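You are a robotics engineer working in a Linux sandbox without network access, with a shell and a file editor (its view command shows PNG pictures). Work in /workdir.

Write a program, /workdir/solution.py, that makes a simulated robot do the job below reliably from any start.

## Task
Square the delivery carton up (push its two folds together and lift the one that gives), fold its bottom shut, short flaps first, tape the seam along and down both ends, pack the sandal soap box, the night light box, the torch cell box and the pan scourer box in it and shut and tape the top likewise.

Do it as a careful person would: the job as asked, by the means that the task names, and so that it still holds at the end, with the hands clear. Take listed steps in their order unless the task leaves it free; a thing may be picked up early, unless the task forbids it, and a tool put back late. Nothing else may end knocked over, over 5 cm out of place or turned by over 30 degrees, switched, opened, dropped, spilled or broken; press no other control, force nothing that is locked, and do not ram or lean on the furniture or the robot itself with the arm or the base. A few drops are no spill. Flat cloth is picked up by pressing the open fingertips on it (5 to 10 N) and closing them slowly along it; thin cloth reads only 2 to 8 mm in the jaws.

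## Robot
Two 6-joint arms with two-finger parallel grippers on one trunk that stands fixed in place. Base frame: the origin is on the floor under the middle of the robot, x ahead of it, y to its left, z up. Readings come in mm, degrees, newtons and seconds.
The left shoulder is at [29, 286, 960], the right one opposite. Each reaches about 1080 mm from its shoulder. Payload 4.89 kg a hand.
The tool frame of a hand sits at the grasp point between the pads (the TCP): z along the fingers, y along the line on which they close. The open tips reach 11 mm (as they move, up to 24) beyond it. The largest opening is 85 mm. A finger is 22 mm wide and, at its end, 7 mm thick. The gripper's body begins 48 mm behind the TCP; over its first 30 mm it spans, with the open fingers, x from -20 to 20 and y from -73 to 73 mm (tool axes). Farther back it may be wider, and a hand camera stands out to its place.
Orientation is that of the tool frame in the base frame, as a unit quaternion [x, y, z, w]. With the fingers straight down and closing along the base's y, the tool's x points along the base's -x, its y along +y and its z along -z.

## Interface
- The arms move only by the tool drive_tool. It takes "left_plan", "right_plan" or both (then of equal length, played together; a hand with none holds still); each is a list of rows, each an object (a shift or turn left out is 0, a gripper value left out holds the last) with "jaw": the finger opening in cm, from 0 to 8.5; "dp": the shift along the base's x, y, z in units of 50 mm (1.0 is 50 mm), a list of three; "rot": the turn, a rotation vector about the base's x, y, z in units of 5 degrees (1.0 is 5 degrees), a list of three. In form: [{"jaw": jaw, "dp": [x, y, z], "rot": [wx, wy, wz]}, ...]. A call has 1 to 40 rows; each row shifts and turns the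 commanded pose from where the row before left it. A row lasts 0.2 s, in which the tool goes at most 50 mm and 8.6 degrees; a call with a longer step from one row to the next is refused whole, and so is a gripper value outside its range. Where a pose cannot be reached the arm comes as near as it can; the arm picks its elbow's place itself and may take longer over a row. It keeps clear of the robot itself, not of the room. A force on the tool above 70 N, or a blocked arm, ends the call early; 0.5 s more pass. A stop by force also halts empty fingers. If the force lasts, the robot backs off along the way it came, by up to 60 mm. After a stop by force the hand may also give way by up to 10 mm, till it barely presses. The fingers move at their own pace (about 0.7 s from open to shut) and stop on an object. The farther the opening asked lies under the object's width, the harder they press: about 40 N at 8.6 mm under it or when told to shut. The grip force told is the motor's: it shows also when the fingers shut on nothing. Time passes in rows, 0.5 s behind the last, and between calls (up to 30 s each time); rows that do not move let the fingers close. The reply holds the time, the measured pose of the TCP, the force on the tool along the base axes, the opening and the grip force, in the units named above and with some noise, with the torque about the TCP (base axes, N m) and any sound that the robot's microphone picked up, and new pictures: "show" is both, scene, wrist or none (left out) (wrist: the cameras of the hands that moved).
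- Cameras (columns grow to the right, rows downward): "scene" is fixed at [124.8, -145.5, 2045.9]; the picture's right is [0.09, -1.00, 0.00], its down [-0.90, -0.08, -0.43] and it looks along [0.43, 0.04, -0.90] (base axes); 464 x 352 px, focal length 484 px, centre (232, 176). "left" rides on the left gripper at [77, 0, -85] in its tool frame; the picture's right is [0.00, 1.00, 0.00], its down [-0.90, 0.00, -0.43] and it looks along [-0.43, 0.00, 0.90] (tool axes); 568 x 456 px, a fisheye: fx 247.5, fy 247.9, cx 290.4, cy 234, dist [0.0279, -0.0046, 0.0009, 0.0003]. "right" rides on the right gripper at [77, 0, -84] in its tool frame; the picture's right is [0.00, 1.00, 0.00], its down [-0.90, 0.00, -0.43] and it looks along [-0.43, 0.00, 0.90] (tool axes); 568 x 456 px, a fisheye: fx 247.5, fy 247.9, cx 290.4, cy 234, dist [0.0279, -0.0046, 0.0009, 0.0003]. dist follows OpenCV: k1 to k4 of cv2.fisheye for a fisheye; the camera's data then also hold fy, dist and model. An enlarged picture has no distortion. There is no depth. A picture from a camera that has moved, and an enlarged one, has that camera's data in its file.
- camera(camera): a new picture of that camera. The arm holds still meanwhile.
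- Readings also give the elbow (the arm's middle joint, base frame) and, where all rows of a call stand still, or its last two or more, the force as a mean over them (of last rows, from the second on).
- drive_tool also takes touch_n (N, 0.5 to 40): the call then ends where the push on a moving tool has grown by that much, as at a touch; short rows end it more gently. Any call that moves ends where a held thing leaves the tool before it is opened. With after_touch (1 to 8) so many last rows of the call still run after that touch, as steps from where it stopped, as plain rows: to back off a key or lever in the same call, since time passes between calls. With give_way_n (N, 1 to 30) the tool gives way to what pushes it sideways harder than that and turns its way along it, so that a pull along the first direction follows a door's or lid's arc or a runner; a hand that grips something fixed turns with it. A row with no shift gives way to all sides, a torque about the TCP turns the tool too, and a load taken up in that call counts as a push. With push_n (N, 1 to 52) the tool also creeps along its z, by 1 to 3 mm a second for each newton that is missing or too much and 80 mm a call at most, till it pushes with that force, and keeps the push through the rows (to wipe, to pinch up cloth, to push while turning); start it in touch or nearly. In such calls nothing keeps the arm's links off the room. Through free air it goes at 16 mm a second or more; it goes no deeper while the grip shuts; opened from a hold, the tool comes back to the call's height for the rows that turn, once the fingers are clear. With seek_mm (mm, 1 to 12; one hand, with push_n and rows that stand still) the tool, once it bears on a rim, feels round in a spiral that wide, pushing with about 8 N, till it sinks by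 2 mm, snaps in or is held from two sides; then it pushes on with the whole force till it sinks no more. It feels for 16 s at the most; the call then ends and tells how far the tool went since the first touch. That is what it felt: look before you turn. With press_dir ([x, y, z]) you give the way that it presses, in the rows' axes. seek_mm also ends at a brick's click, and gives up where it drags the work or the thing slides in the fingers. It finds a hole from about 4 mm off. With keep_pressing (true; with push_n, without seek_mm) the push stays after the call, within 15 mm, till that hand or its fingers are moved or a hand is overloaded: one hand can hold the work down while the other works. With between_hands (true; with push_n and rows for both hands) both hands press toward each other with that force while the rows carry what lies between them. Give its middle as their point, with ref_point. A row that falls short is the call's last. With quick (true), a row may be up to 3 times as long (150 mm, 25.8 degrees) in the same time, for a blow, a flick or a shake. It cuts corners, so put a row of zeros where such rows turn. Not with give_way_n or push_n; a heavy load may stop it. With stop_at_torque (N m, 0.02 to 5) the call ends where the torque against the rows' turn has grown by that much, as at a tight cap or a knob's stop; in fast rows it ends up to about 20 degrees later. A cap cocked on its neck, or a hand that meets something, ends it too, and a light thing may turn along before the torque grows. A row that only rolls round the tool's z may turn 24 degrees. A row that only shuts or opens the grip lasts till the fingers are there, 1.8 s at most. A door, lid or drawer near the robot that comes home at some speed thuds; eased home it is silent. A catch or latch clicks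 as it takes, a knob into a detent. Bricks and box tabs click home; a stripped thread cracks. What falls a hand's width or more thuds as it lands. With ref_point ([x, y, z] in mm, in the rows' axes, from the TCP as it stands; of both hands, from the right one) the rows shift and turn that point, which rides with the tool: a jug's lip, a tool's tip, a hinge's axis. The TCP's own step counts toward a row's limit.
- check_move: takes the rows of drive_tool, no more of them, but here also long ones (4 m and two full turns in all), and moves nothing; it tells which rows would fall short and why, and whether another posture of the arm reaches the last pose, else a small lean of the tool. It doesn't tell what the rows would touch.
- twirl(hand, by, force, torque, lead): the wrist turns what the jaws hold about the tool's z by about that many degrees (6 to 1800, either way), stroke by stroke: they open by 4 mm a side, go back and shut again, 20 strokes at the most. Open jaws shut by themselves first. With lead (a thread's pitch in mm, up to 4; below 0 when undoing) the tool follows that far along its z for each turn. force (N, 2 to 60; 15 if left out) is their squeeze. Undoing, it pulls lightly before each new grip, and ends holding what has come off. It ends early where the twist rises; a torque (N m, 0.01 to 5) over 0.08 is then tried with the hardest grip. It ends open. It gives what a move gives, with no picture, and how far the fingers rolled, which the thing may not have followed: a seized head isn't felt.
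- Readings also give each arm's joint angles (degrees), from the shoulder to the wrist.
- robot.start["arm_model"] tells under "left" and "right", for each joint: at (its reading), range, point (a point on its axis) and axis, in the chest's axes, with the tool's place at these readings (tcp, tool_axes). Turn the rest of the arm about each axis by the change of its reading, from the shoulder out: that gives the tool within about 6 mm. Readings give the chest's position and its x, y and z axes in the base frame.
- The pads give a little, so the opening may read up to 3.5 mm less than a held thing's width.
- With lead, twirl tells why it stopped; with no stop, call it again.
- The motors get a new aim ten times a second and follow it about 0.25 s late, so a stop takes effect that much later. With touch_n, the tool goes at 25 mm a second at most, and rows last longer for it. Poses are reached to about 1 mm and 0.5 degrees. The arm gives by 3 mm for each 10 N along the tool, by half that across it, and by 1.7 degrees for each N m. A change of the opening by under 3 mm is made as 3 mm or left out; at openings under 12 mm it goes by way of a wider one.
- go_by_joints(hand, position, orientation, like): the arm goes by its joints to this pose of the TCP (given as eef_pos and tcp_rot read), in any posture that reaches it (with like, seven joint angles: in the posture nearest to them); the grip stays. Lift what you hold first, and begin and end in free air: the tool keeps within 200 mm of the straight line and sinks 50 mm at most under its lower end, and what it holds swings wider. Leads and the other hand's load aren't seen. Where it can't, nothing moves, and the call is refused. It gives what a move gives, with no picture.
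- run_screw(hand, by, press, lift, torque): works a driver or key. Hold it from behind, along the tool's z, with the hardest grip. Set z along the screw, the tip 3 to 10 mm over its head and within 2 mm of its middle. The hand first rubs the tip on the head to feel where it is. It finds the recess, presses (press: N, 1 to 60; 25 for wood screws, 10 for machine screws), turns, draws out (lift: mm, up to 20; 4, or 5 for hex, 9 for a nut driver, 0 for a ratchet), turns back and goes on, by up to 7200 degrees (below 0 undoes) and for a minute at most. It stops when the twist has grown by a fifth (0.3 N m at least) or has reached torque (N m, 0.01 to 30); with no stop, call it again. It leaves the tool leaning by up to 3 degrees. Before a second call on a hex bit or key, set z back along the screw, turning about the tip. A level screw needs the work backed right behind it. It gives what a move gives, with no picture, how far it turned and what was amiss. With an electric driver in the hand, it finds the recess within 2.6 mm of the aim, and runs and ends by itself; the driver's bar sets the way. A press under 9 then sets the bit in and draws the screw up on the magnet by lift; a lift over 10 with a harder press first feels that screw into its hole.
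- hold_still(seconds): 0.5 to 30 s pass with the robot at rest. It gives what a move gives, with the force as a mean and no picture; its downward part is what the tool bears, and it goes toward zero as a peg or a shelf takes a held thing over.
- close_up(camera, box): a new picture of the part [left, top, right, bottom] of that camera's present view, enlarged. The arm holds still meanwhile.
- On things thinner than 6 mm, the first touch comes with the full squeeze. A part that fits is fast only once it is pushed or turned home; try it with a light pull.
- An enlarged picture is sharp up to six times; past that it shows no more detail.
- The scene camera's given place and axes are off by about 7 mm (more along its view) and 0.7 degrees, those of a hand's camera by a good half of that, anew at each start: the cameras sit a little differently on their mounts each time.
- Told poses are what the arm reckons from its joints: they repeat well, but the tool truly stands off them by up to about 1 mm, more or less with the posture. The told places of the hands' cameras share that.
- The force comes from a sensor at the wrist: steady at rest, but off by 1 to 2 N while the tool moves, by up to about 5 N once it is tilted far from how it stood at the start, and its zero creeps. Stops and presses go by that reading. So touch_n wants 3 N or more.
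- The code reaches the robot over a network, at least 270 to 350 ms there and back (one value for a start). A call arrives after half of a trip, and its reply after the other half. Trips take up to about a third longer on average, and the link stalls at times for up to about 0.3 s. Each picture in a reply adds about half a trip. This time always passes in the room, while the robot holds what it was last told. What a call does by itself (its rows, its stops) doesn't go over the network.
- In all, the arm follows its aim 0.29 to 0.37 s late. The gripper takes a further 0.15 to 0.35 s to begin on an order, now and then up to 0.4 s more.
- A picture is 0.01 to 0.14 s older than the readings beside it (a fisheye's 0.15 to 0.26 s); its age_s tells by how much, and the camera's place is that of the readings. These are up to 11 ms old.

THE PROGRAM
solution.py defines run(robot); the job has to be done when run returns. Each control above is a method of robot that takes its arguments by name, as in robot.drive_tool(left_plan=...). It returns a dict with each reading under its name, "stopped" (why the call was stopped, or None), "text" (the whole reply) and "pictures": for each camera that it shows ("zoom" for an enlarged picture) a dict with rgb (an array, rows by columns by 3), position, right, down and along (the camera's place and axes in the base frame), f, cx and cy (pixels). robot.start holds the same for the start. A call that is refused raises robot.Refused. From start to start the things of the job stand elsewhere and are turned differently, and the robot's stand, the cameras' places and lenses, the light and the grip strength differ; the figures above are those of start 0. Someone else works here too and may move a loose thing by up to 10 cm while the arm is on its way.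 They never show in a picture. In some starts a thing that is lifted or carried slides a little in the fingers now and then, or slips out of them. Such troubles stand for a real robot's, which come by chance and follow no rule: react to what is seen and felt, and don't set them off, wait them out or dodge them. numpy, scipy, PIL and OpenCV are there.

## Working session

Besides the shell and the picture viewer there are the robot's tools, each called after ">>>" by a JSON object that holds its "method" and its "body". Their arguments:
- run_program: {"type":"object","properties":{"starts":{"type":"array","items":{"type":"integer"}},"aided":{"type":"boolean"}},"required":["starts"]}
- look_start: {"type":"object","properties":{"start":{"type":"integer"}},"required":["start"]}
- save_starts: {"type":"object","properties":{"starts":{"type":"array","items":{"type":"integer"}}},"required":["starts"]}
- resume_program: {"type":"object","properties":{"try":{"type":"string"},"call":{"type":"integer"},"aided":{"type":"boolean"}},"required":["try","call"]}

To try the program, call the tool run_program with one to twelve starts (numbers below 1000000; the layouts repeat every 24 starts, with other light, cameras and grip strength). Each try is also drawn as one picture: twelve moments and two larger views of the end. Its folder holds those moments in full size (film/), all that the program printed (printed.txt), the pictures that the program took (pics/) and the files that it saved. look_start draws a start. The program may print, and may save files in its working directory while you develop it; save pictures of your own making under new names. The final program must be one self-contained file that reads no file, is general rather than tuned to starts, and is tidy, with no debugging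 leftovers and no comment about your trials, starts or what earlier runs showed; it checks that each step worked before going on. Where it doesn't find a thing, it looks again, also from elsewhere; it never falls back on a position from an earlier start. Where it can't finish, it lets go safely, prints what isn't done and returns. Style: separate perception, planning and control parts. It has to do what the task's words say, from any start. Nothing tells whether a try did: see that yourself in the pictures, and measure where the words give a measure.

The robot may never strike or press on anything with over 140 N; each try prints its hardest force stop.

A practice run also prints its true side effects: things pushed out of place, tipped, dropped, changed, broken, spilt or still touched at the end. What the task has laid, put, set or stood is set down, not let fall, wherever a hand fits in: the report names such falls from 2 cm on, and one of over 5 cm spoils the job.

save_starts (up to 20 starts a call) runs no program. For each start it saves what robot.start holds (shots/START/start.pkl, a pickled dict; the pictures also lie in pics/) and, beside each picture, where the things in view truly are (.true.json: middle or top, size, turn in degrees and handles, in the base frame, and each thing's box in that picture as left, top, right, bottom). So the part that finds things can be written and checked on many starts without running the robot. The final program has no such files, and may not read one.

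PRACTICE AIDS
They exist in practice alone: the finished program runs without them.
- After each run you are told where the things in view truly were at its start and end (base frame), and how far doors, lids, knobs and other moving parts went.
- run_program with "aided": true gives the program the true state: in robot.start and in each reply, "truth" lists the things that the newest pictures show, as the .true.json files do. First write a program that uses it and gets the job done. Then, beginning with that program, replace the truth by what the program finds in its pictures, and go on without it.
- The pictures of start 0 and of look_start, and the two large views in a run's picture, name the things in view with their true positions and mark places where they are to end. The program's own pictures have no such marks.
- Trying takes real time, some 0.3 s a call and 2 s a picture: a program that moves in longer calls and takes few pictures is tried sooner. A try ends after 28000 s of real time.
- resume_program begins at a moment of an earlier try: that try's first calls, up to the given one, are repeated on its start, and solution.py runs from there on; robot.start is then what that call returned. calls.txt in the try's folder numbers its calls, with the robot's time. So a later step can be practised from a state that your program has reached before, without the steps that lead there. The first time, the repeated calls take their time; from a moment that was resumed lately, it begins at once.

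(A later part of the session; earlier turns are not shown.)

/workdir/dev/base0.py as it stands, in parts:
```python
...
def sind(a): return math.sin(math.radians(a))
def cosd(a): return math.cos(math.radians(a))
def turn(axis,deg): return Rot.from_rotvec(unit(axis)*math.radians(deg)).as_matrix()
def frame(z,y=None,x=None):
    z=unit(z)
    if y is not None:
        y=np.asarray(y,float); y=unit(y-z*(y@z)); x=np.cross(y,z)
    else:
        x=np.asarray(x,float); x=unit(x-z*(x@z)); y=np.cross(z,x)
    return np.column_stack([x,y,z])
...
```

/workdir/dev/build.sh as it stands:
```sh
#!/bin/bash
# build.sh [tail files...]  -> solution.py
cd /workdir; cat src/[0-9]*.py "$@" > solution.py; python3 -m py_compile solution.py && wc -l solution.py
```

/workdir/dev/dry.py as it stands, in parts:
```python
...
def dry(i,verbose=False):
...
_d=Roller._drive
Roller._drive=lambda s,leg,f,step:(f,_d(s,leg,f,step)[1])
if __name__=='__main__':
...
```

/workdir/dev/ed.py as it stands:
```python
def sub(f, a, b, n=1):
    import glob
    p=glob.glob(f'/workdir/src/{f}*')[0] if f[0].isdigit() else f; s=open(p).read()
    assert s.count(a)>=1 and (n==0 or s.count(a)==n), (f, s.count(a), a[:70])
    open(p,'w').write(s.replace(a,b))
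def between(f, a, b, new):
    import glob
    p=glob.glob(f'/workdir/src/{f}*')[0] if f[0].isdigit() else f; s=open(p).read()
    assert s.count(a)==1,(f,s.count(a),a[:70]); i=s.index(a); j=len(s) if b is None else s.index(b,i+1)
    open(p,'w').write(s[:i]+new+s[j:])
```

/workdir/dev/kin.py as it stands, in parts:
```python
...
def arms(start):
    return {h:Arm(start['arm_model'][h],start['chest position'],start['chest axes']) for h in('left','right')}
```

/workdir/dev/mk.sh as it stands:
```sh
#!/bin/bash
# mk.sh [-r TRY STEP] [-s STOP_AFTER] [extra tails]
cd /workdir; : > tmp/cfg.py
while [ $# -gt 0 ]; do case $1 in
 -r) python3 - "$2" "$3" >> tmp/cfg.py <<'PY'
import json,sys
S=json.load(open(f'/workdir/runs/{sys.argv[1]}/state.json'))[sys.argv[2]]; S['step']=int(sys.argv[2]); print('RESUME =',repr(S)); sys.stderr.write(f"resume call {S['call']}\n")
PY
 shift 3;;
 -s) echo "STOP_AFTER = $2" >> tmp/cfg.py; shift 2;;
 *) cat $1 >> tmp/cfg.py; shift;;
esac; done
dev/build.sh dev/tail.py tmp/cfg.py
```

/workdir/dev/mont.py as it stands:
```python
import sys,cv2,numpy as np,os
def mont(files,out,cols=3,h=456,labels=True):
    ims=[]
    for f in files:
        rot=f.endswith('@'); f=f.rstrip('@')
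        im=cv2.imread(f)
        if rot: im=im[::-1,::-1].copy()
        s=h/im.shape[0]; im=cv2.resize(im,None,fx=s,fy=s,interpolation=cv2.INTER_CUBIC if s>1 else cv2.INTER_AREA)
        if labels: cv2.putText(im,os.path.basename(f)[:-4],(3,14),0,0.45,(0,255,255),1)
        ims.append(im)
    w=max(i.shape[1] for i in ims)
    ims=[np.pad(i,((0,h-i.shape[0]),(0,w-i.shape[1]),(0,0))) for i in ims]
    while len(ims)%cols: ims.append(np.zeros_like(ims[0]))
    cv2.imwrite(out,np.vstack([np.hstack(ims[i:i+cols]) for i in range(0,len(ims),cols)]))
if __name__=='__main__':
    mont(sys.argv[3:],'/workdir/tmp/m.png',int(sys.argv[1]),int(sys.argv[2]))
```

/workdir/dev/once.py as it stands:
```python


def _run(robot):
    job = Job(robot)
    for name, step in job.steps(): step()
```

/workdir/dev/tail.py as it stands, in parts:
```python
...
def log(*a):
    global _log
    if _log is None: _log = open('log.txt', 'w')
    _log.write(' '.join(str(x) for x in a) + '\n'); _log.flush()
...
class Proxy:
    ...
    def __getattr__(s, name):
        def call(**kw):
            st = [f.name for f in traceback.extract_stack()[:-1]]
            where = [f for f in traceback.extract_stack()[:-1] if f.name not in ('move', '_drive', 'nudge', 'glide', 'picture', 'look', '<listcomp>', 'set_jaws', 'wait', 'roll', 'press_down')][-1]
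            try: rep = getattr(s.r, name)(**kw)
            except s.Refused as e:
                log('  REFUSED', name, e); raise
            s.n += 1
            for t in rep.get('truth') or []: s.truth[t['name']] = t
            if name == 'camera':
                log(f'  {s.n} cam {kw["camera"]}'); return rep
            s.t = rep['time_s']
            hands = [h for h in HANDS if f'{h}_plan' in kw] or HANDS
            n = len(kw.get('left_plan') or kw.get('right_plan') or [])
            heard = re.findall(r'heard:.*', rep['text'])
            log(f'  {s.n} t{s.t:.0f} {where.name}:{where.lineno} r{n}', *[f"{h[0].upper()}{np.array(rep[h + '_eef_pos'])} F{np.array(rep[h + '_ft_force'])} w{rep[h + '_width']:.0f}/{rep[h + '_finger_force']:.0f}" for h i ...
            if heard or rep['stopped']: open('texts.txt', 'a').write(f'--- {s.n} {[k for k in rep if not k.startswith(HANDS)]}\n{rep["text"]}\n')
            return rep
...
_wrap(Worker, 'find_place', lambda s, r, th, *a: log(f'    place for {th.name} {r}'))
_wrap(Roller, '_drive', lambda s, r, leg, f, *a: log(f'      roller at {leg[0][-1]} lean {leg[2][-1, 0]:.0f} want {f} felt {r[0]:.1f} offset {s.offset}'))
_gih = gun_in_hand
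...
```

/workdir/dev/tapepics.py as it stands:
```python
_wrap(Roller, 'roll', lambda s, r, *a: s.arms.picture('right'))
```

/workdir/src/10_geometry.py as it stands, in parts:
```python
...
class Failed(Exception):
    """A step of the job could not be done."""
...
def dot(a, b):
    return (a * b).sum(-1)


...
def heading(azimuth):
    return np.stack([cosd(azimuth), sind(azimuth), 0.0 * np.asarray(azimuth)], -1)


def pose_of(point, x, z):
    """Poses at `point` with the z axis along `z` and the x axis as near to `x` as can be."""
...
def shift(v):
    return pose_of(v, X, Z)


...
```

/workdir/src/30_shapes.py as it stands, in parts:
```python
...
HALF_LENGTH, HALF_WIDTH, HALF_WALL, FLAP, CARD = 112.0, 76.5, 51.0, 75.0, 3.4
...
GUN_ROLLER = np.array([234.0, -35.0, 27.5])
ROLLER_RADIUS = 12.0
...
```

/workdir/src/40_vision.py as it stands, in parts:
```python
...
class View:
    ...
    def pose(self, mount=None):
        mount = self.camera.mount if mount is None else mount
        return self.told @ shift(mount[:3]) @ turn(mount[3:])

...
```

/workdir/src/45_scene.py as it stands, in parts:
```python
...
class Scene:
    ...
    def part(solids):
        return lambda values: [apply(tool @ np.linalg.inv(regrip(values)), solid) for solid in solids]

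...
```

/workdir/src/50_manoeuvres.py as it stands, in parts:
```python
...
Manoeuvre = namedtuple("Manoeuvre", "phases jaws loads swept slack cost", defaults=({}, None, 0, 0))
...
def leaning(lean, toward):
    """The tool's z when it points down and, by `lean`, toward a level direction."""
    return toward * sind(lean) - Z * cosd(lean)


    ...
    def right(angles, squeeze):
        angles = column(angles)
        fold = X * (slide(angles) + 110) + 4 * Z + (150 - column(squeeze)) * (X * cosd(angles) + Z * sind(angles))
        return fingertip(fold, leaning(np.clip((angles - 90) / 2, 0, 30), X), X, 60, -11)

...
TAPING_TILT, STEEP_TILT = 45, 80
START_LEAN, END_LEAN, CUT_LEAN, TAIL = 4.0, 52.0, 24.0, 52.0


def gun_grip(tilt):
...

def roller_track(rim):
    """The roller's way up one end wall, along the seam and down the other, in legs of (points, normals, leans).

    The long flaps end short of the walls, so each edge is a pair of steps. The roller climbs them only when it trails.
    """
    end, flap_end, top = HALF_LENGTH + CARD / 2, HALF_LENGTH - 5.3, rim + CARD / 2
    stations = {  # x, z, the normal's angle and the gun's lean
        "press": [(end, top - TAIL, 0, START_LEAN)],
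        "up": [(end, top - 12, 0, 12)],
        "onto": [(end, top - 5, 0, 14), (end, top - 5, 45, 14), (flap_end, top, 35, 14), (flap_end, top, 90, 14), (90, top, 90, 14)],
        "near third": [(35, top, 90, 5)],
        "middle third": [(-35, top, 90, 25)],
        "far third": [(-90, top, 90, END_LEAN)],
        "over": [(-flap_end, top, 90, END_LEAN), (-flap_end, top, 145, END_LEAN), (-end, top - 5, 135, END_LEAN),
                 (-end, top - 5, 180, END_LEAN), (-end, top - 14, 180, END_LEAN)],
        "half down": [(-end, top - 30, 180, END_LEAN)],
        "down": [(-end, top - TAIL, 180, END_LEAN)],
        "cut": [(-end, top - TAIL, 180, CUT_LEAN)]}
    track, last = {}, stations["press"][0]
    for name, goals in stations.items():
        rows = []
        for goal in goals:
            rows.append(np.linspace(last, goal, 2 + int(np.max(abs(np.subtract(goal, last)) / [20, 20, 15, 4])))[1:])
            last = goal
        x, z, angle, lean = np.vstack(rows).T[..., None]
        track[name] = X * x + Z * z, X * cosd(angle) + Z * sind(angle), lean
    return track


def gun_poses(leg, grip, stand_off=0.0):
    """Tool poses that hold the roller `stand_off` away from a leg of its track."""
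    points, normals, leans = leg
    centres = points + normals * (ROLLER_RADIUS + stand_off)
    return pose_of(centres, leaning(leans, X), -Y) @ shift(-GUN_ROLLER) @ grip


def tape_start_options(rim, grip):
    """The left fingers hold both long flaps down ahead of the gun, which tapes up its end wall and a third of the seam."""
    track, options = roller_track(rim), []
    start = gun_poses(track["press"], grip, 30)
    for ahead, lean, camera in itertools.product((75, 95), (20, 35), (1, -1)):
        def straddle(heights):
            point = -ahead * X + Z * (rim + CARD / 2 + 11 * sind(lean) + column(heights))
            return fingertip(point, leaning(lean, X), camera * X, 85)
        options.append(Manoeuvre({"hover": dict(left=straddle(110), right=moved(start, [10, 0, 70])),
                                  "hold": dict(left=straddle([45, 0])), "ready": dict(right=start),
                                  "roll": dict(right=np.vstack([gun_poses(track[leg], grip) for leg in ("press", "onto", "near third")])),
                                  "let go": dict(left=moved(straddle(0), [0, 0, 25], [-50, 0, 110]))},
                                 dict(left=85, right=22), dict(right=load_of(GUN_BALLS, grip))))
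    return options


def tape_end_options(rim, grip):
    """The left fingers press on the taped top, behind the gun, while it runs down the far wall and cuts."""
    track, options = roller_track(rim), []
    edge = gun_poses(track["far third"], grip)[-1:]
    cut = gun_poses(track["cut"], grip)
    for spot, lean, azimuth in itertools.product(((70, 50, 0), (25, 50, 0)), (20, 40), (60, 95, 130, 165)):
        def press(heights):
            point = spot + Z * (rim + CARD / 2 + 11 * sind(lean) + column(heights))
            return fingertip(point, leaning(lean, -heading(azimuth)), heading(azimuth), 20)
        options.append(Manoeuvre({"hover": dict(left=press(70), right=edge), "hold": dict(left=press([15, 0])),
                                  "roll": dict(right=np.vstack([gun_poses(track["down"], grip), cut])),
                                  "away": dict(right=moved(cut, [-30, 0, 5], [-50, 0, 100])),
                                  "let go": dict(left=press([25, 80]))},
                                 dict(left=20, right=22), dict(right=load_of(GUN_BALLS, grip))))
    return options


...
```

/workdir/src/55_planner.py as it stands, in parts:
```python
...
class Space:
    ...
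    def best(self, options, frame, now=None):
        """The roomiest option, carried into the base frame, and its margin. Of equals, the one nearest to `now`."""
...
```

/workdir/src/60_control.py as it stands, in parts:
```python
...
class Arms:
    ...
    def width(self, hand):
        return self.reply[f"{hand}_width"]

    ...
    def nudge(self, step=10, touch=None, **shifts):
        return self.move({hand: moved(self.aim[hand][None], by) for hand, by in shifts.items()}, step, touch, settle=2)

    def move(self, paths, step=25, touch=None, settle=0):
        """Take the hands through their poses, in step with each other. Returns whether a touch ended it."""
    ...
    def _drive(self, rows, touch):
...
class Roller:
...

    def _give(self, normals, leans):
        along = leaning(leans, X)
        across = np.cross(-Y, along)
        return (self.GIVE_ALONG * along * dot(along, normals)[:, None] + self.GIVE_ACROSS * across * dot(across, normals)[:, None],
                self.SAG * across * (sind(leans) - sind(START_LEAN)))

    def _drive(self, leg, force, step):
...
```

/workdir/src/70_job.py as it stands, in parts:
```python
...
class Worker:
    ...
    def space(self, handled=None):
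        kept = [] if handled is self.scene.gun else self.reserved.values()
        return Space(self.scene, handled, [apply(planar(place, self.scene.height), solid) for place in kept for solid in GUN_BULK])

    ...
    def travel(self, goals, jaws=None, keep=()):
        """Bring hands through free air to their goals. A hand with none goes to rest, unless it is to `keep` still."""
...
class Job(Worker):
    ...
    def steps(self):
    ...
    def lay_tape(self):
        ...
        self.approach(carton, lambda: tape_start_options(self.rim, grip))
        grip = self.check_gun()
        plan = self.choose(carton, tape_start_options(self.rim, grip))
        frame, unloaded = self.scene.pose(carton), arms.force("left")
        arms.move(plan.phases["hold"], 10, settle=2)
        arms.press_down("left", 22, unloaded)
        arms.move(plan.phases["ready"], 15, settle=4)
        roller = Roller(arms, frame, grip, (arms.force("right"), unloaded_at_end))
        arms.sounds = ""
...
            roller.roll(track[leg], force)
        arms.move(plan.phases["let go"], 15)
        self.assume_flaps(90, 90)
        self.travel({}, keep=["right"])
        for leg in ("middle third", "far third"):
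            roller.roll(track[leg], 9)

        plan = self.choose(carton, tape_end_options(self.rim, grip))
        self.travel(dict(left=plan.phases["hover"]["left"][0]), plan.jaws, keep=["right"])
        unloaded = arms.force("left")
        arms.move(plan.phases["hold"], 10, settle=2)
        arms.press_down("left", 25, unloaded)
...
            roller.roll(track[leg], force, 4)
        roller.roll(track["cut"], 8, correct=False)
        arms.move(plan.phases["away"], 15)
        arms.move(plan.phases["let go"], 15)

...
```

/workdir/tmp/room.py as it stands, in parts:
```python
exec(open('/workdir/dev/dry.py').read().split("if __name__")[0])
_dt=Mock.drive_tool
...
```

View /workdir/tmp/m.png

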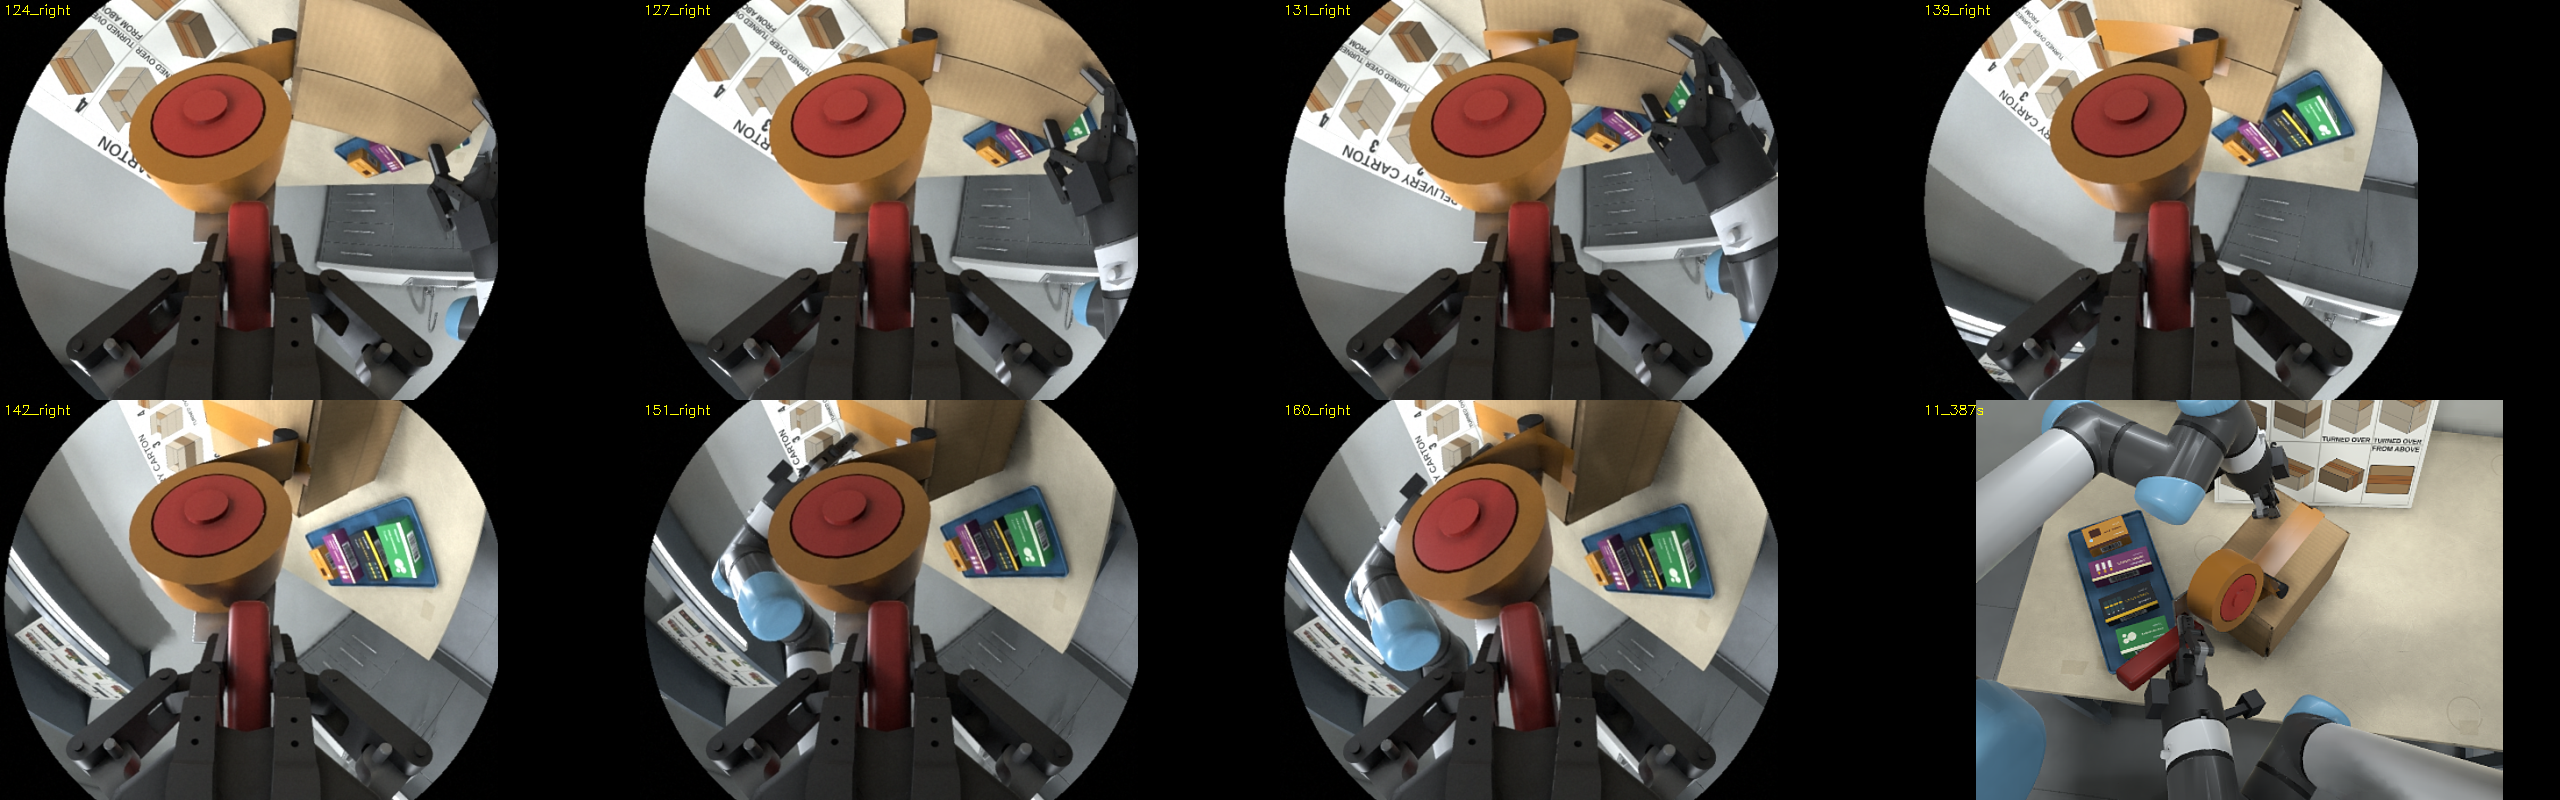

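```bash
cd /workdir && python3 - <<'E'
exec(open('/workdir/dev/ed.py').read())
between('50','def roller_track(rim):','def tape_start_options(','''def roller_track(rim):
    """The roller's way up one end wall, along the seam and down the other, in legs.

    The long flaps end short of the walls, so each edge is a pair of steps. The roller climbs them only
    when it trails, and would lodge between them on its way down if it were pressed on there.
    """
    end, flap_end, top = HALF_LENGTH + CARD / 2, HALF_LENGTH - 5.3, rim + CARD / 2
    stations = {  # x, depth under the top, the normal's angle, the gun's lean and the force
        "press": [(end, TAIL, 0, START_LEAN, 7.5)],
        "up": [(end, 12, 0, 12, 7.5)],
        "onto": [(end, 5, 0, 14, 7.5), (end, 5, 45, 14, 8), (flap_end, 0, 35, 14, 8), (flap_end, 0, 90, 14, 8), (90, 0, 90, 14, 9)],
        "near third": [(35, 0, 90, 5, 11)],
        "middle third": [(-35, 0, 90, 25, 11)],
        "far third": [(-90, 0, 90, END_LEAN, 10)],
        "over": [(-flap_end, 0, 90, END_LEAN, 9), (-flap_end, 0, 110, END_LEAN, 6), (-end, 3, 135, END_LEAN, -4),
                 (-end, 7, 180, END_LEAN, -3), (-end, 9, 180, END_LEAN, 9.5), (-end, 14, 180, END_LEAN, 9.5)],
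        "half down": [(-end, 30, 180, END_LEAN, 9.5)],
        "down": [(-end, TAIL, 180, END_LEAN, 9.5)],
        "cut": [(-end, TAIL, 180, CUT_LEAN, 8)]}
    track, last = {}, stations["press"][0]
    for name, goals in stations.items():
        rows = [last]
        for goal in goals:
            rows.append(np.linspace(last, goal, 2 + int(np.max(abs(np.subtract(goal, last)) / [20, 20, 15, 4, 20])))[1:])
            last = goal
        x, depth, angle, lean, force = np.vstack(rows).T[..., None]
        track[name] = Leg(X * x + Z * (top - depth), X * cosd(angle) + Z * sind(angle), lean, force)
    return track


def gun_poses(leg, grip, stand_off=0.0):
    """Tool poses that hold the roller `stand_off` away from a leg of its track."""
    centres = leg.points + leg.normals * (ROLLER_RADIUS + stand_off)
    return pose_of(centres, leaning(leg.leans, X), -Y) @ shift(-GUN_ROLLER) @ grip


''')
sub('50','START_LEAN, END_LEAN, CUT_LEAN, TAIL = 4.0, 52.0, 24.0, 52.0\n','START_LEAN, END_LEAN, CUT_LEAN, TAIL = 4.0, 52.0, 24.0, 52.0\nLeg = namedtuple("Leg", "points normals leans forces")\n')
sub('50','start = gun_poses(track["press"], grip, 30)','start = gun_poses(track["press"], grip, 30)[:1]')
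between('60','    def _give(self, normals, leans):',None,'''    def _drive(self, leg, step):
        """Returns the force at the leg's end, and by how much the arm gives there for each newton."""
        along = leaning(leg.leans - 10, X)
        across = np.cross(-Y, along)
        give = sum(softness * axis * dot(axis, leg.normals)[:, None]
                   for softness, axis in ((self.GIVE_ALONG, along), (self.GIVE_ACROSS, across)))
        sag = self.SAG * across * (sind(leg.leans) - sind(START_LEAN))
        poses = gun_poses(leg._replace(points=leg.points + self.offset - leg.forces * give + sag), self.grip)
        self.arms.move(dict(right=self.frame @ poses), step, settle=3)
        share = (leg.leans[-1, 0] - START_LEAN) / (END_LEAN - START_LEAN)
        load = self.arms.force("right") - (1 - share) * self.unloaded[0] - share * self.unloaded[1]
        return load @ self.frame[:3, :3] @ leg.normals[-1], give[-1] @ leg.normals[-1]

    def roll(self, leg, step=6, correct=True):
        """Roll one leg and, at its end, set the force right."""
        felt, give = self._drive(leg, step)
        for _ in range(6 * correct):
            excess = felt - leg.forces[-1, 0]
            if abs(excess) < 0.15 * leg.forces[-1, 0]:
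                break
            self.offset += leg.normals[-1] * np.clip(0.8 * excess * give, -5, 5)
            if np.linalg.norm(self.offset) > 22 or self.arms.width("right") > 27:
                raise Failed("the roller does not meet the carton where it should")
            felt, give = self._drive(Leg(*(part[-1:] for part in leg)), 3)


''')
sub('70','''        for leg, force in (("press", 7), ("up", 7), ("onto", 8), ("near third", 9)):
            roller.roll(track[leg], force)''','''        for leg in ("press", "up", "onto", "near third"):
            roller.roll(track[leg])''')
sub('70','roller.roll(track[leg], 9)','roller.roll(track[leg])')
sub('70','''        for leg, force in (("over", 8.5), ("half down", 8.5), ("down", 8.5)):
            roller.roll(track[leg], force, 4)
        roller.roll(track["cut"], 8, correct=False)''','''        for leg in ("over", "half down", "down"):
            roller.roll(track[leg], 4)
        roller.roll(track["cut"], correct=False)''')
sub('dev/tail.py',"lambda s, r, leg, f, *a:","lambda s, r, leg, *a:"); sub('dev/tail.py',"want {f}","want {leg[3][-1, 0]}")
sub('dev/dry.py',"lambda s,leg,f,step:(f,_d(s,leg,f,step)[1])","lambda s,leg,step:(leg[3][-1,0],_d(s,leg,step)[1])")
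E
dev/mk.sh -r 031_start1 6 -s 6 dev/once.py dev/tapepics.py
```

```text
2062 solution.pyresume call 68
```

>>> {"method": "resume_program", "body": {"try": "runs/031_start1", "call": 68, "aided": true}}

```text
start 1: the program ran to its end; ended at 420 s after 70 calls; force stops 0; side effects: none; picture: runs/034_start1/film.png
truly, at the start (base frame, mm): delivery carton middle [514.0, -161.0, 742.0], turned -90.0 degrees; sandal soap box middle [696.0, 161.0, 760.0], turned 111.0 degrees; delivery carton inside top [469.0, -161.0, 818.0], turned -90.0 degrees; night light box middle [624.0, 129.0, 762.0], turned 106.0 degrees; torch cell box middle [547.0, 112.0, 758.0], turned 110.0 degrees; pan scourer box middle [476.0, 80.0, 763.0], turned 105.0 degrees; picking tray middle [586.0, 121.0, 747.0], turned 108.0 degrees; delivery carton back top flap middle [602.0, -311.0, 751.0], turned to 0.0 degrees (shut 90.0, open 0.0); carton leaflet middle [856.0, -277.0, 873.0], turned -94.0 degrees; delivery carton back wall middle [514.0, -311.0, 751.0], turned to 178.0 degrees (shut 90.0, open 0.0); delivery carton front top flap middle [603.0, -161.0, 742.0], turned to 0.0 degrees (shut 90.0, open 0.0); delivery carton left top flap middle [599.0, -126.0, 748.0], turned to 0.0 degrees (shut 90.0, open 0.0); delivery carton back bottom flap middle [425.0, -311.0, 751.0], turned to 0.0 degrees (shut 90.0, open 0.0); delivery carton left wall middle [514.0, -126.0, 748.0], turned to 2.0 degrees (shut 90.0, open 0.0); red tape gun middle [490.0, -603.0, 769.0], turned 25.0 degrees; delivery carton front bottom flap middle [425.0, -161.0, 742.0], turned to 0.0 degrees (shut 90.0, open 0.0)
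truly, at the end (base frame, mm): delivery carton middle [521.0, -230.0, 866.0], turned -36.0 degrees; sandal soap box middle [696.0, 161.0, 760.0], turned 111.0 degrees; delivery carton inside top [566.0, -168.0, 911.0], turned -36.0 degrees; night light box middle [624.0, 129.0, 762.0], turned 106.0 degrees; torch cell box middle [547.0, 112.0, 758.0], turned 110.0 degrees; pan scourer box middle [476.0, 80.0, 763.0], turned 105.0 degrees; delivery carton front bottom flap middle [543.0, -199.0, 917.0], turned to 90.4 degrees (shut 90.0, open 0.0); delivery carton right bottom flap middle [622.0, -210.0, 909.0], turned to 96.8 degrees (shut 90.0, open 0.0); delivery carton left bottom flap middle [504.0, -122.0, 912.0], turned to 91.4 degrees (shut 90.0, open 0.0); delivery carton back bottom flap middle [583.0, -133.0, 917.0], turned to 90.4 degrees (shut 90.0, open 0.0); delivery carton right wall middle [654.0, -231.0, 866.0], turned to 92.3 degrees (shut 90.0, open 0.0); delivery carton left wall middle [472.0, -101.0, 866.0], turned to 92.3 degrees (shut 90.0, open 0.0); delivery carton back wall middle [605.0, -102.0, 866.0], turned to 87.7 degrees (shut 90.0, open 0.0); delivery carton right top flap middle [654.0, -231.0, 782.0], turned to -0.0 degrees (shut 90.0, open 0.0); delivery carton front top flap middle [521.0, -230.0, 778.0], turned to -0.1 degrees (shut 90.0, open 0.0); delivery carton left top flap middle [472.0, -101.0, 782.0], turned to -0.0 degrees (shut 90.0, open 0.0)
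truly, parts that move: delivery carton back top flap turns from 90 (shut) to 0 (open) degrees: 0 at the start, 0 to 0.6 on the way, 0.6 at the end; delivery carton back wall turns from 90 (shut) to 0 (open) degrees: 178 at the start, 87.6 to 178 on the way, 87.7 at the end; delivery carton front top flap turns from 90 (shut) to 0 (open) degrees: 0 at the start, -0.2 to 0.4 on the way, -0.1 at the end; delivery carton left top flap turns from 90 (shut) to 0 (open) degrees: 0 at the start, 0 to 0 on the way, -0 at the end; delivery carton back bottom flap turns from 90 (shut) to 0 (open) degrees: 0 at the start, 0 to 90.4 on the way, 90.4 at the end; delivery carton left wall turns from 90 (shut) to 0 (open) degrees: 2 at the start, 2 to 92.4 on the way, 92.3 at the end; delivery carton front bottom flap turns from 90 (shut) to 0 (open) degrees: 0 at the start, 0 to 90.5 on the way, 90.4 at the end; delivery carton left bottom flap turns from 90 (shut) to 0 (open) degrees: 88.8 at the start, 88.8 to 91.6 on the way, 91.4 at the end
```

```bash
cd /workdir && grep -v 'cam ' runs/034_start1/log.txt | sed -n '/-90. .* lean 52/,$p' | cut -c1-150; python3 dev/mont.py 3 520 $(ls runs/034_start1/pics/*_right.png | tail -6 | head -4) $(ls runs/034_start1/pics/*.png | tail -2)
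```

```text
      roller at [-90.    0.  178.7] lean 52 want 10.0 felt 6.9 offset [0.  0.  1.4]
  106 t342 new:2000 r4 R[ 390.4  -14.4 1072.3] F[-0.8  1.1  5.8] w22/31 
      roller at [-90.    0.  178.7] lean 52 want 10.0 felt 9.7 offset [-0.   0.  -0.8]
  108 t349 travel:1499 r23 L[ 646.6 -157.3 1015.1] F[ 1.3  0.2 -0.8] w20/0 R[ 390.6  -14.6 1072. ] F[-0.5  0.5  5.8] w22/31 
  109 t352 lay_tape:1876 r10 L[ 646.2 -157.7  945. ] F[ 1.  -0.1  0.7] w20/0 
  110 t353 lay_tape:1877 r4 L[ 646.2 -157.6  944.7] F[0.3 0.3 8.6] w20/0 
  111 t355 lay_tape:1877 r4 L[ 646.3 -157.7  944.4] F[-0.9  0.8 17.4] w20/1 
  112 t357 lay_tape:1877 r3 L[ 646.4 -157.7  944.4] F[-1.2  1.3 21.2] w20/1 
  113 t358 lay_tape:1877 r3 L[ 646.4 -157.7  944.3] F[-1.6  1.5 23.1] w20/2 
  114 t365 new:2000 r28 R[ 372.4    0.4 1056.8] F[-6.9  5.1 -2.5] w22/31 heard: rip, rip 
      roller at [-113.7    0.   164.7] lean 52 want 9.5 felt 7.9 offset [-0.   0.  -0.8]
  115 t367 new:2000 r4 R[ 372.8   -0.2 1056.4] F[-6.7  5.1 -3.5] w22/31 
      roller at [-113.7    0.   164.7] lean 52 want 9.5 felt 7.7 offset [ 1.4  0.  -0.8]
  116 t368 new:2000 r4 R[ 373.9   -0.7 1056.2] F[-7.1  4.9 -3. ] w23/30 
      roller at [-113.7    0.   164.7] lean 52 want 9.5 felt 7.9 offset [ 2.8  0.  -0.8]
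  117 t370 new:2000 r4 R[ 374.7   -1.8 1055.9] F[-7.7  5.4 -3.3] w23/31 
      roller at [-113.7    0.   164.7] lean 52 want 9.5 felt 8.7 offset [ 4.2  0.  -0.8]
  119 t373 new:2000 r8 R[ 375.    -1.9 1039.9] F[-6.9  5.4 -2.5] w23/31 heard: rip 
      roller at [-113.7    0.   148.7] lean 52 want 9.5 felt 8.0 offset [ 4.2  0.  -0.8]
  120 t375 new:2000 r4 R[ 375.6   -2.3 1039.9] F[-7.8  5.4 -2.2] w23/31 
      roller at [-113.7    0.   148.7] lean 52 want 9.5 felt 8.7 offset [ 5.4  0.  -0.8]
  122 t379 new:2000 r10 R[ 375.7   -2.8 1017.9] F[-7.6  5.5 -2.5] w23/31 heard: rip 
      roller at [-113.7    0.   126.7] lean 52 want 9.5 felt 8.6 offset [ 5.4  0.  -0.8]
  124 t384 new:2000 r20 R[ 436.7  -54.4 1067.3] F[-16.2  12.6  16. ] w25/31 heard: snap 
      roller at [-113.7    0.   126.7] lean 24 want 8.0 felt 19.3 offset [ 5.4  0.  -0.8]
  126 t388 lay_tape:1881 r11 R[ 391.3  -14.4 1156.9] F[-0.6  0.4 -4.2] w22/31 
  127 t390 lay_tape:1882 r7 L[ 646.8 -157.5  973.9] F[ 0.8  0.3 -0.6] w20/0 stopped in row 4 (left hand): the held thing left the tool; the commanded 
  128 t391 lay_tape:1882 r4 L[ 646.7 -157.5 1024.5] F[ 0.9  0.5 -1.2] w20/0 
  129 t400 travel:1499 r40 L[ 557.   213.1 1171. ] F[ 0.3 -0.1 -0.3] w20/0 R[ 450.3 -641.1 1049.3] F[ 0.   0.4 -4.2] w22/30 
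  130 t403 travel:1499 r8 L[ 430.2  329.3 1179.7] F[ 0.2  0.2 -0.8] w20/0 R[ 450.2 -641.   879.1] F[-0.8  0.2 -3.4] w22/31 
    gun in hand (array([ 0.1,  0. , -0.5]), array([ 0. , -0.4,  0. ]))
      handle seen [ 411.9 -658.6  880.1] true [414.0, -658.0, 875.0]
  132 t406 put_gun:1807 r8 R[ 450.4 -640.   794.1] F[-0.7  0.4 -3.5] w22/31 
  133 t410 put_gun:1808 r12 R[ 450.5 -640.5  772.2] F[-0.2  0.  -2.5] w22/30 stopped in row 11 (right hand): the force on the tool changed by as much 
  134 t412 release:1488 r3 R[ 450.7 -640.6  772.2] F[-0.8  0.4  0.3] w50/0 
  135 t414 put_gun:1811 r7 R[ 427.5 -651.   862.6] F[-0.9  0.4  0.6] w50/0 
  136 t418 travel:1499 r15 L[ 497.8 -103.7 1140.3] F[ 0.4  0.5 -0.3] w85/0 R[ 582.7 -278.5 1123.8] F[-1.1 -0.3  0.3] w85/0 
    locate carton [ 563.8 -165.8  -35.5   90.    90.    90.    90. ] share 0.72 moved 16.7 spread [0.4 0.4 0.3 4.  4.  8.  8. ] TRUE [ 521. -230.  866
STOPPED
```

View /workdir/tmp/m.png

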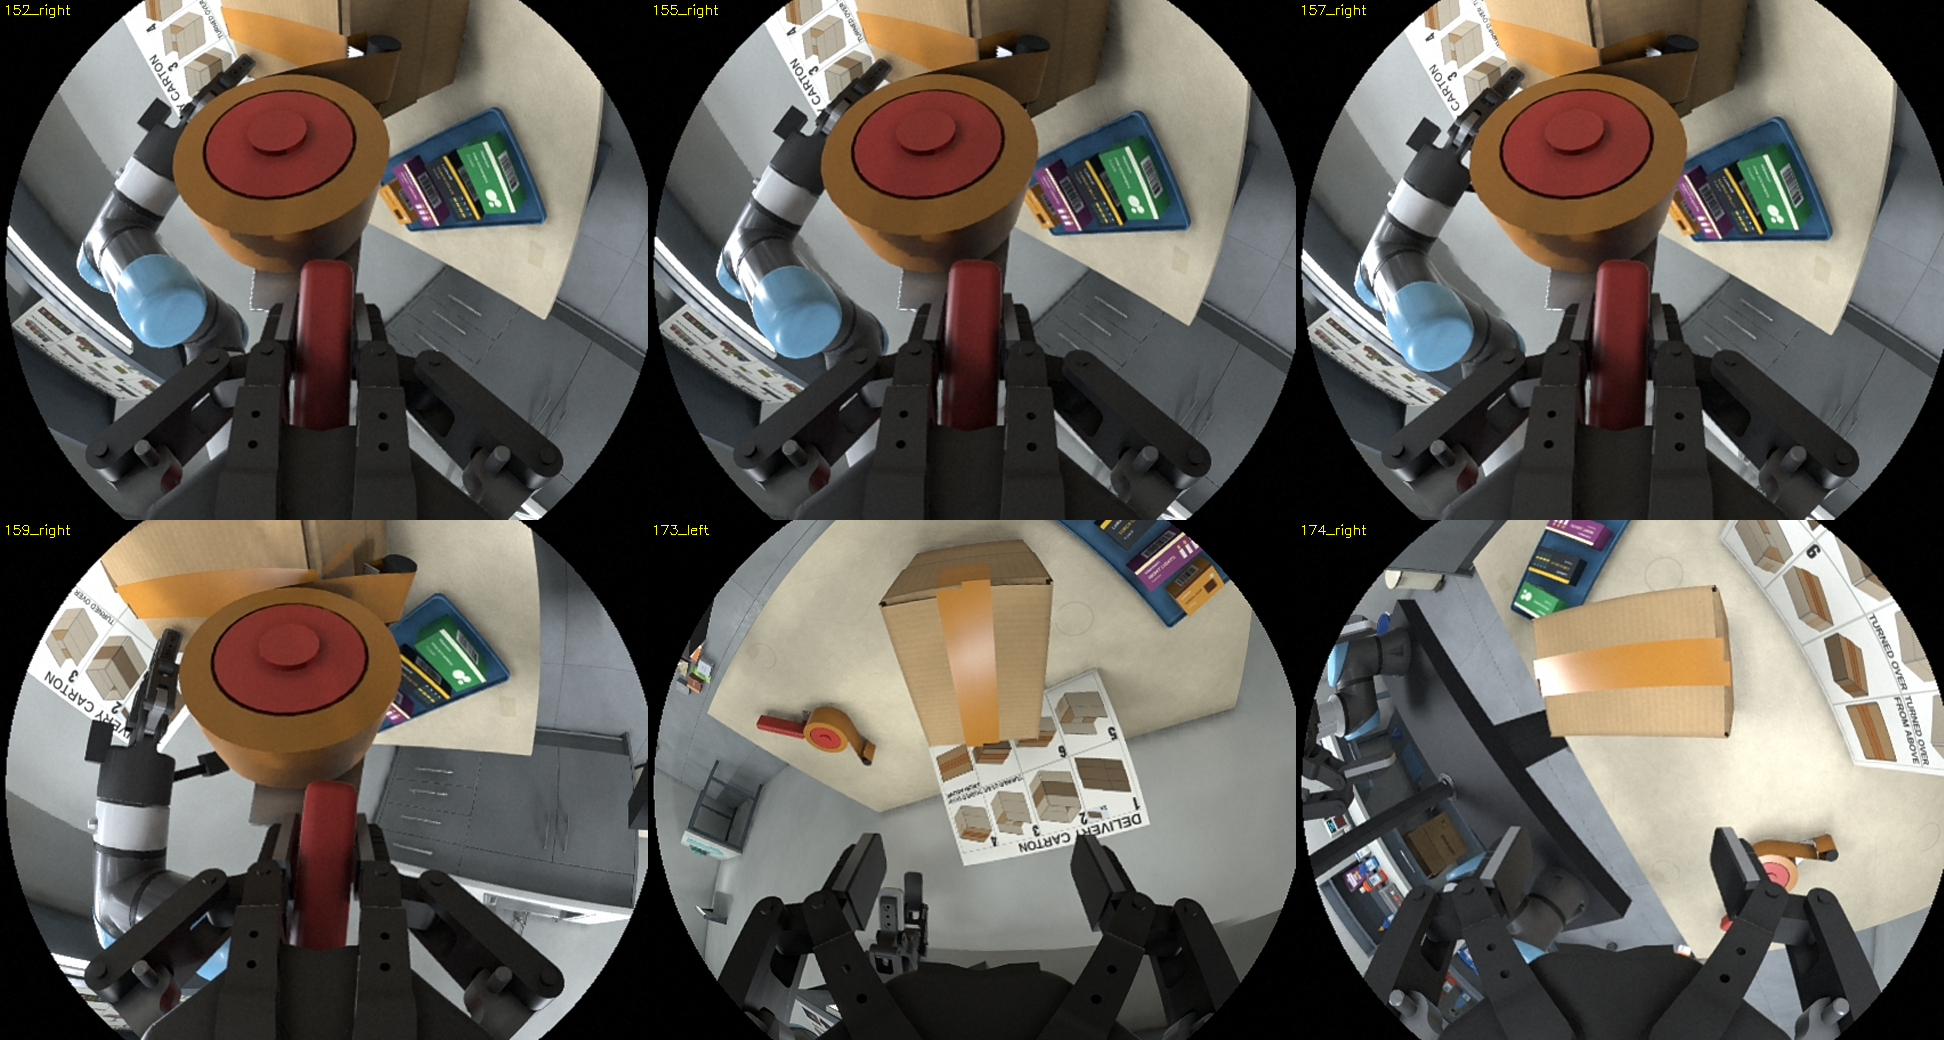

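```bash
cd /workdir
cat > dev/probe_look.py <<'E'


def _run(robot):
    job = Job(robot); job.steps(); c = job.scene.carton; F = job.scene.pose(c); arms = job.arms
    for hand, sgn in (('left', -1), ('right', 1)):
        target = (F @ [sgn * 114, 0, job.rim - 25, 1])[:3]; opts = []
        for az, el, roll, d in itertools.product((0, 20, -20, 40, -40, 55, -55), (25, 35, 45), (0, 90, -90, 180), (220,)):
            z = -heading(c.place[2] + az + 90 - 90 * sgn) * cosd(el) - Z * sind(el)
            opts.append(Manoeuvre({"hover": {hand: (pose_of(target - d * z, Z, z) @ turn(roll * Z) @ shift([-77, 0, 85]))[None]}}, {hand: 85}))
        plan, m = job.space().best(opts, np.eye(4), arms.aim); log(m)
        job.travel({hand: plan.phases['hover'][hand][0]})
        robot.close_up(camera=hand, box=[190, 44, 390, 204])
E
sed -i "s/if name == 'camera':/if name in ('camera', 'close_up'):/" dev/tail.py; dev/mk.sh -r 034_start1 7 dev/probe_look.py
```

```text
2067 solution.pyresume call 138
```

>>> {"method": "resume_program", "body": {"try": "runs/034_start1", "call": 138, "aided": true}}

```text
start 1: the program ran to its end; ended at 437 s after 4 calls; force stops 0; side effects: none; picture: runs/035_start1/film.png
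truly, at the start (base frame, mm): delivery carton middle [514.0, -161.0, 742.0], turned -90.0 degrees; sandal soap box middle [696.0, 161.0, 760.0], turned 111.0 degrees; delivery carton inside top [469.0, -161.0, 818.0], turned -90.0 degrees; night light box middle [624.0, 129.0, 762.0], turned 106.0 degrees; torch cell box middle [547.0, 112.0, 758.0], turned 110.0 degrees; pan scourer box middle [476.0, 80.0, 763.0], turned 105.0 degrees; picking tray middle [586.0, 121.0, 747.0], turned 108.0 degrees; delivery carton back top flap middle [602.0, -311.0, 751.0], turned to 0.0 degrees (shut 90.0, open 0.0); carton leaflet middle [856.0, -277.0, 873.0], turned -94.0 degrees; delivery carton back wall middle [514.0, -311.0, 751.0], turned to 178.0 degrees (shut 90.0, open 0.0); delivery carton front top flap middle [603.0, -161.0, 742.0], turned to 0.0 degrees (shut 90.0, open 0.0); delivery carton left top flap middle [599.0, -126.0, 748.0], turned to 0.0 degrees (shut 90.0, open 0.0); delivery carton back bottom flap middle [425.0, -311.0, 751.0], turned to 0.0 degrees (shut 90.0, open 0.0); delivery carton left wall middle [514.0, -126.0, 748.0], turned to 2.0 degrees (shut 90.0, open 0.0); red tape gun middle [490.0, -603.0, 769.0], turned 25.0 degrees; delivery carton front bottom flap middle [425.0, -161.0, 742.0], turned to 0.0 degrees (shut 90.0, open 0.0)
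truly, at the end (base frame, mm): delivery carton middle [521.0, -230.0, 866.0], turned -36.0 degrees; sandal soap box middle [696.0, 161.0, 760.0], turned 111.0 degrees; delivery carton inside top [566.0, -168.0, 911.0], turned -36.0 degrees; night light box middle [624.0, 129.0, 762.0], turned 106.0 degrees; torch cell box middle [547.0, 112.0, 758.0], turned 110.0 degrees; pan scourer box middle [476.0, 80.0, 763.0], turned 105.0 degrees; delivery carton right wall middle [654.0, -231.0, 866.0], turned to 92.3 degrees (shut 90.0, open 0.0); delivery carton right bottom flap middle [622.0, -210.0, 909.0], turned to 96.8 degrees (shut 90.0, open 0.0); carton leaflet middle [856.0, -277.0, 873.0], turned -94.0 degrees; delivery carton front bottom flap middle [543.0, -199.0, 917.0], turned to 90.4 degrees (shut 90.0, open 0.0); delivery carton right top flap middle [654.0, -231.0, 782.0], turned to -0.0 degrees (shut 90.0, open 0.0); delivery carton back bottom flap middle [583.0, -133.0, 917.0], turned to 90.4 degrees (shut 90.0, open 0.0); delivery carton back wall middle [605.0, -102.0, 866.0], turned to 87.7 degrees (shut 90.0, open 0.0); delivery carton front top flap middle [521.0, -230.0, 778.0], turned to -0.1 degrees (shut 90.0, open 0.0); delivery carton left bottom flap middle [504.0, -122.0, 912.0], turned to 91.4 degrees (shut 90.0, open 0.0); delivery carton back top flap middle [605.0, -102.0, 778.0], turned to 1.5 degrees (shut 90.0, open 0.0)
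truly, parts that move: delivery carton back top flap turns from 90 (shut) to 0 (open) degrees: 0 at the start, 0 to 1.5 on the way, 1.5 at the end; delivery carton back wall turns from 90 (shut) to 0 (open) degrees: 178 at the start, 87.6 to 178 on the way, 87.7 at the end; delivery carton front top flap turns from 90 (shut) to 0 (open) degrees: 0 at the start, -0.2 to 0.4 on the way, -0.1 at the end; delivery carton left top flap turns from 90 (shut) to 0 (open) degrees: 0 at the start, 0 to 0 on the way, -0 at the end; delivery carton back bottom flap turns from 90 (shut) to 0 (open) degrees: 0 at the start, 0 to 90.4 on the way, 90.4 at the end; delivery carton left wall turns from 90 (shut) to 0 (open) degrees: 2 at the start, 2 to 92.4 on the way, 92.3 at the end; delivery carton front bottom flap turns from 90 (shut) to 0 (open) degrees: 0 at the start, 0 to 90.5 on the way, 90.4 at the end; delivery carton left bottom flap turns from 90 (shut) to 0 (open) degrees: 88.8 at the start, 88.8 to 91.6 on the way, 91.4 at the end
```

```bash
cd /workdir && cat runs/035_start1/log.txt | cut -c1-150; python3 dev/mont.py 2 640 $(ls runs/035_start1/pics/*.png | tail -2)
```

```text
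116.49951171875
  139 t426 travel:1499 r25 L[ 437.2  -76.  1041.3] F[ 0.6 -0.1  0.3] w85/0 R[ 430.  -559.7 1180.1] F[-1.   0.   0.2] w85/0 
  140 cam left
36.8885498046875
  141 t437 travel:1499 r40 L[ 430.3  329.9 1180.5] F[ 0.3 -0.3 -0.3] w85/0 R[ 702.3 -358.3  969.4] F[-2.3 -1.   1. ] w85/0 
  142 cam right
```

View /workdir/tmp/m.png

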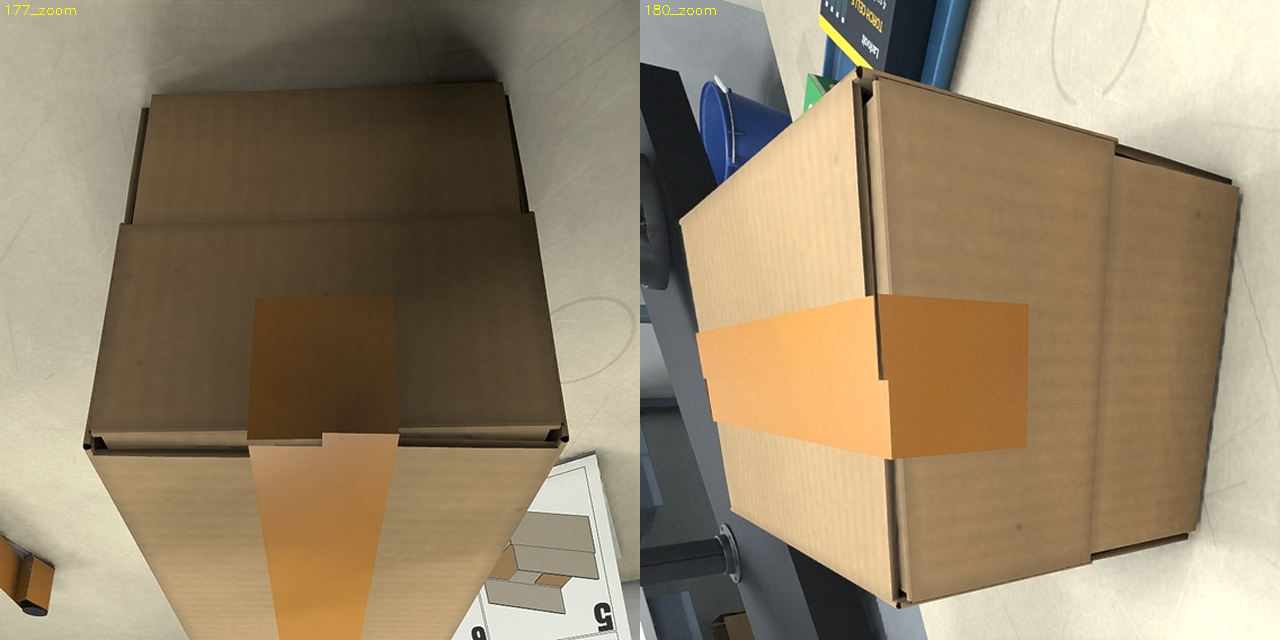

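```bash
cd /workdir && python3 - <<'E'
exec(open('/workdir/dev/ed.py').read())
sub('50','''        "down": [(-end, TAIL, 180, END_LEAN, 9.5)],
        "cut": [(-end, TAIL, 180, CUT_LEAN, 8)]}
''','''        "down": [(-end, TAIL, 180, END_LEAN, 8.5)]}
    for tip in CUT_TIPS:
        stations["cut", tip] = [(-end - 0.35 * tip, TAIL - 0.2 * tip, 180, BLADE_LEAN - tip, 8.5)]
''')
sub('50','(-end, 9, 180, END_LEAN, 9.5), (-end, 14, 180, END_LEAN, 9.5)]','(-end, 9, 180, END_LEAN, 8.5), (-end, 14, 180, END_LEAN, 8.5)]')
sub('50','(-end, 30, 180, END_LEAN, 9.5)','(-end, 30, 180, END_LEAN, 8.5)')
sub('50','START_LEAN, END_LEAN, CUT_LEAN, TAIL = 4.0, 52.0, 24.0, 52.0\n','START_LEAN, END_LEAN, TAIL = 4.0, 52.0, 52.0\nBLADE_LEAN, CUT_TIPS = 42.0, (0, 4, 8, 12, 16)  # the blade meets the far wall at this lean; the gun is tipped on by these angles\n')
sub('50','cut = gun_poses(track["cut"], grip)','cut = gun_poses(track["cut", CUT_TIPS[-1]], grip)')
sub('70','''        roller.roll(track["cut"], correct=False)
        arms.move(plan.phases["away"], 15)
''','''        arms.sounds = ""
        for tip in CUT_TIPS:
            if "snap" not in arms.sounds:
                roller.roll(track["cut", tip], correct=False)
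        arms.nudge(6, right=-25 * frame[:3, 0])
        arms.move(plan.phases["away"], 15)
''')
E
dev/mk.sh -r 034_start1 7 dev/once.py
```

```text
2066 solution.pyresume call 138
```

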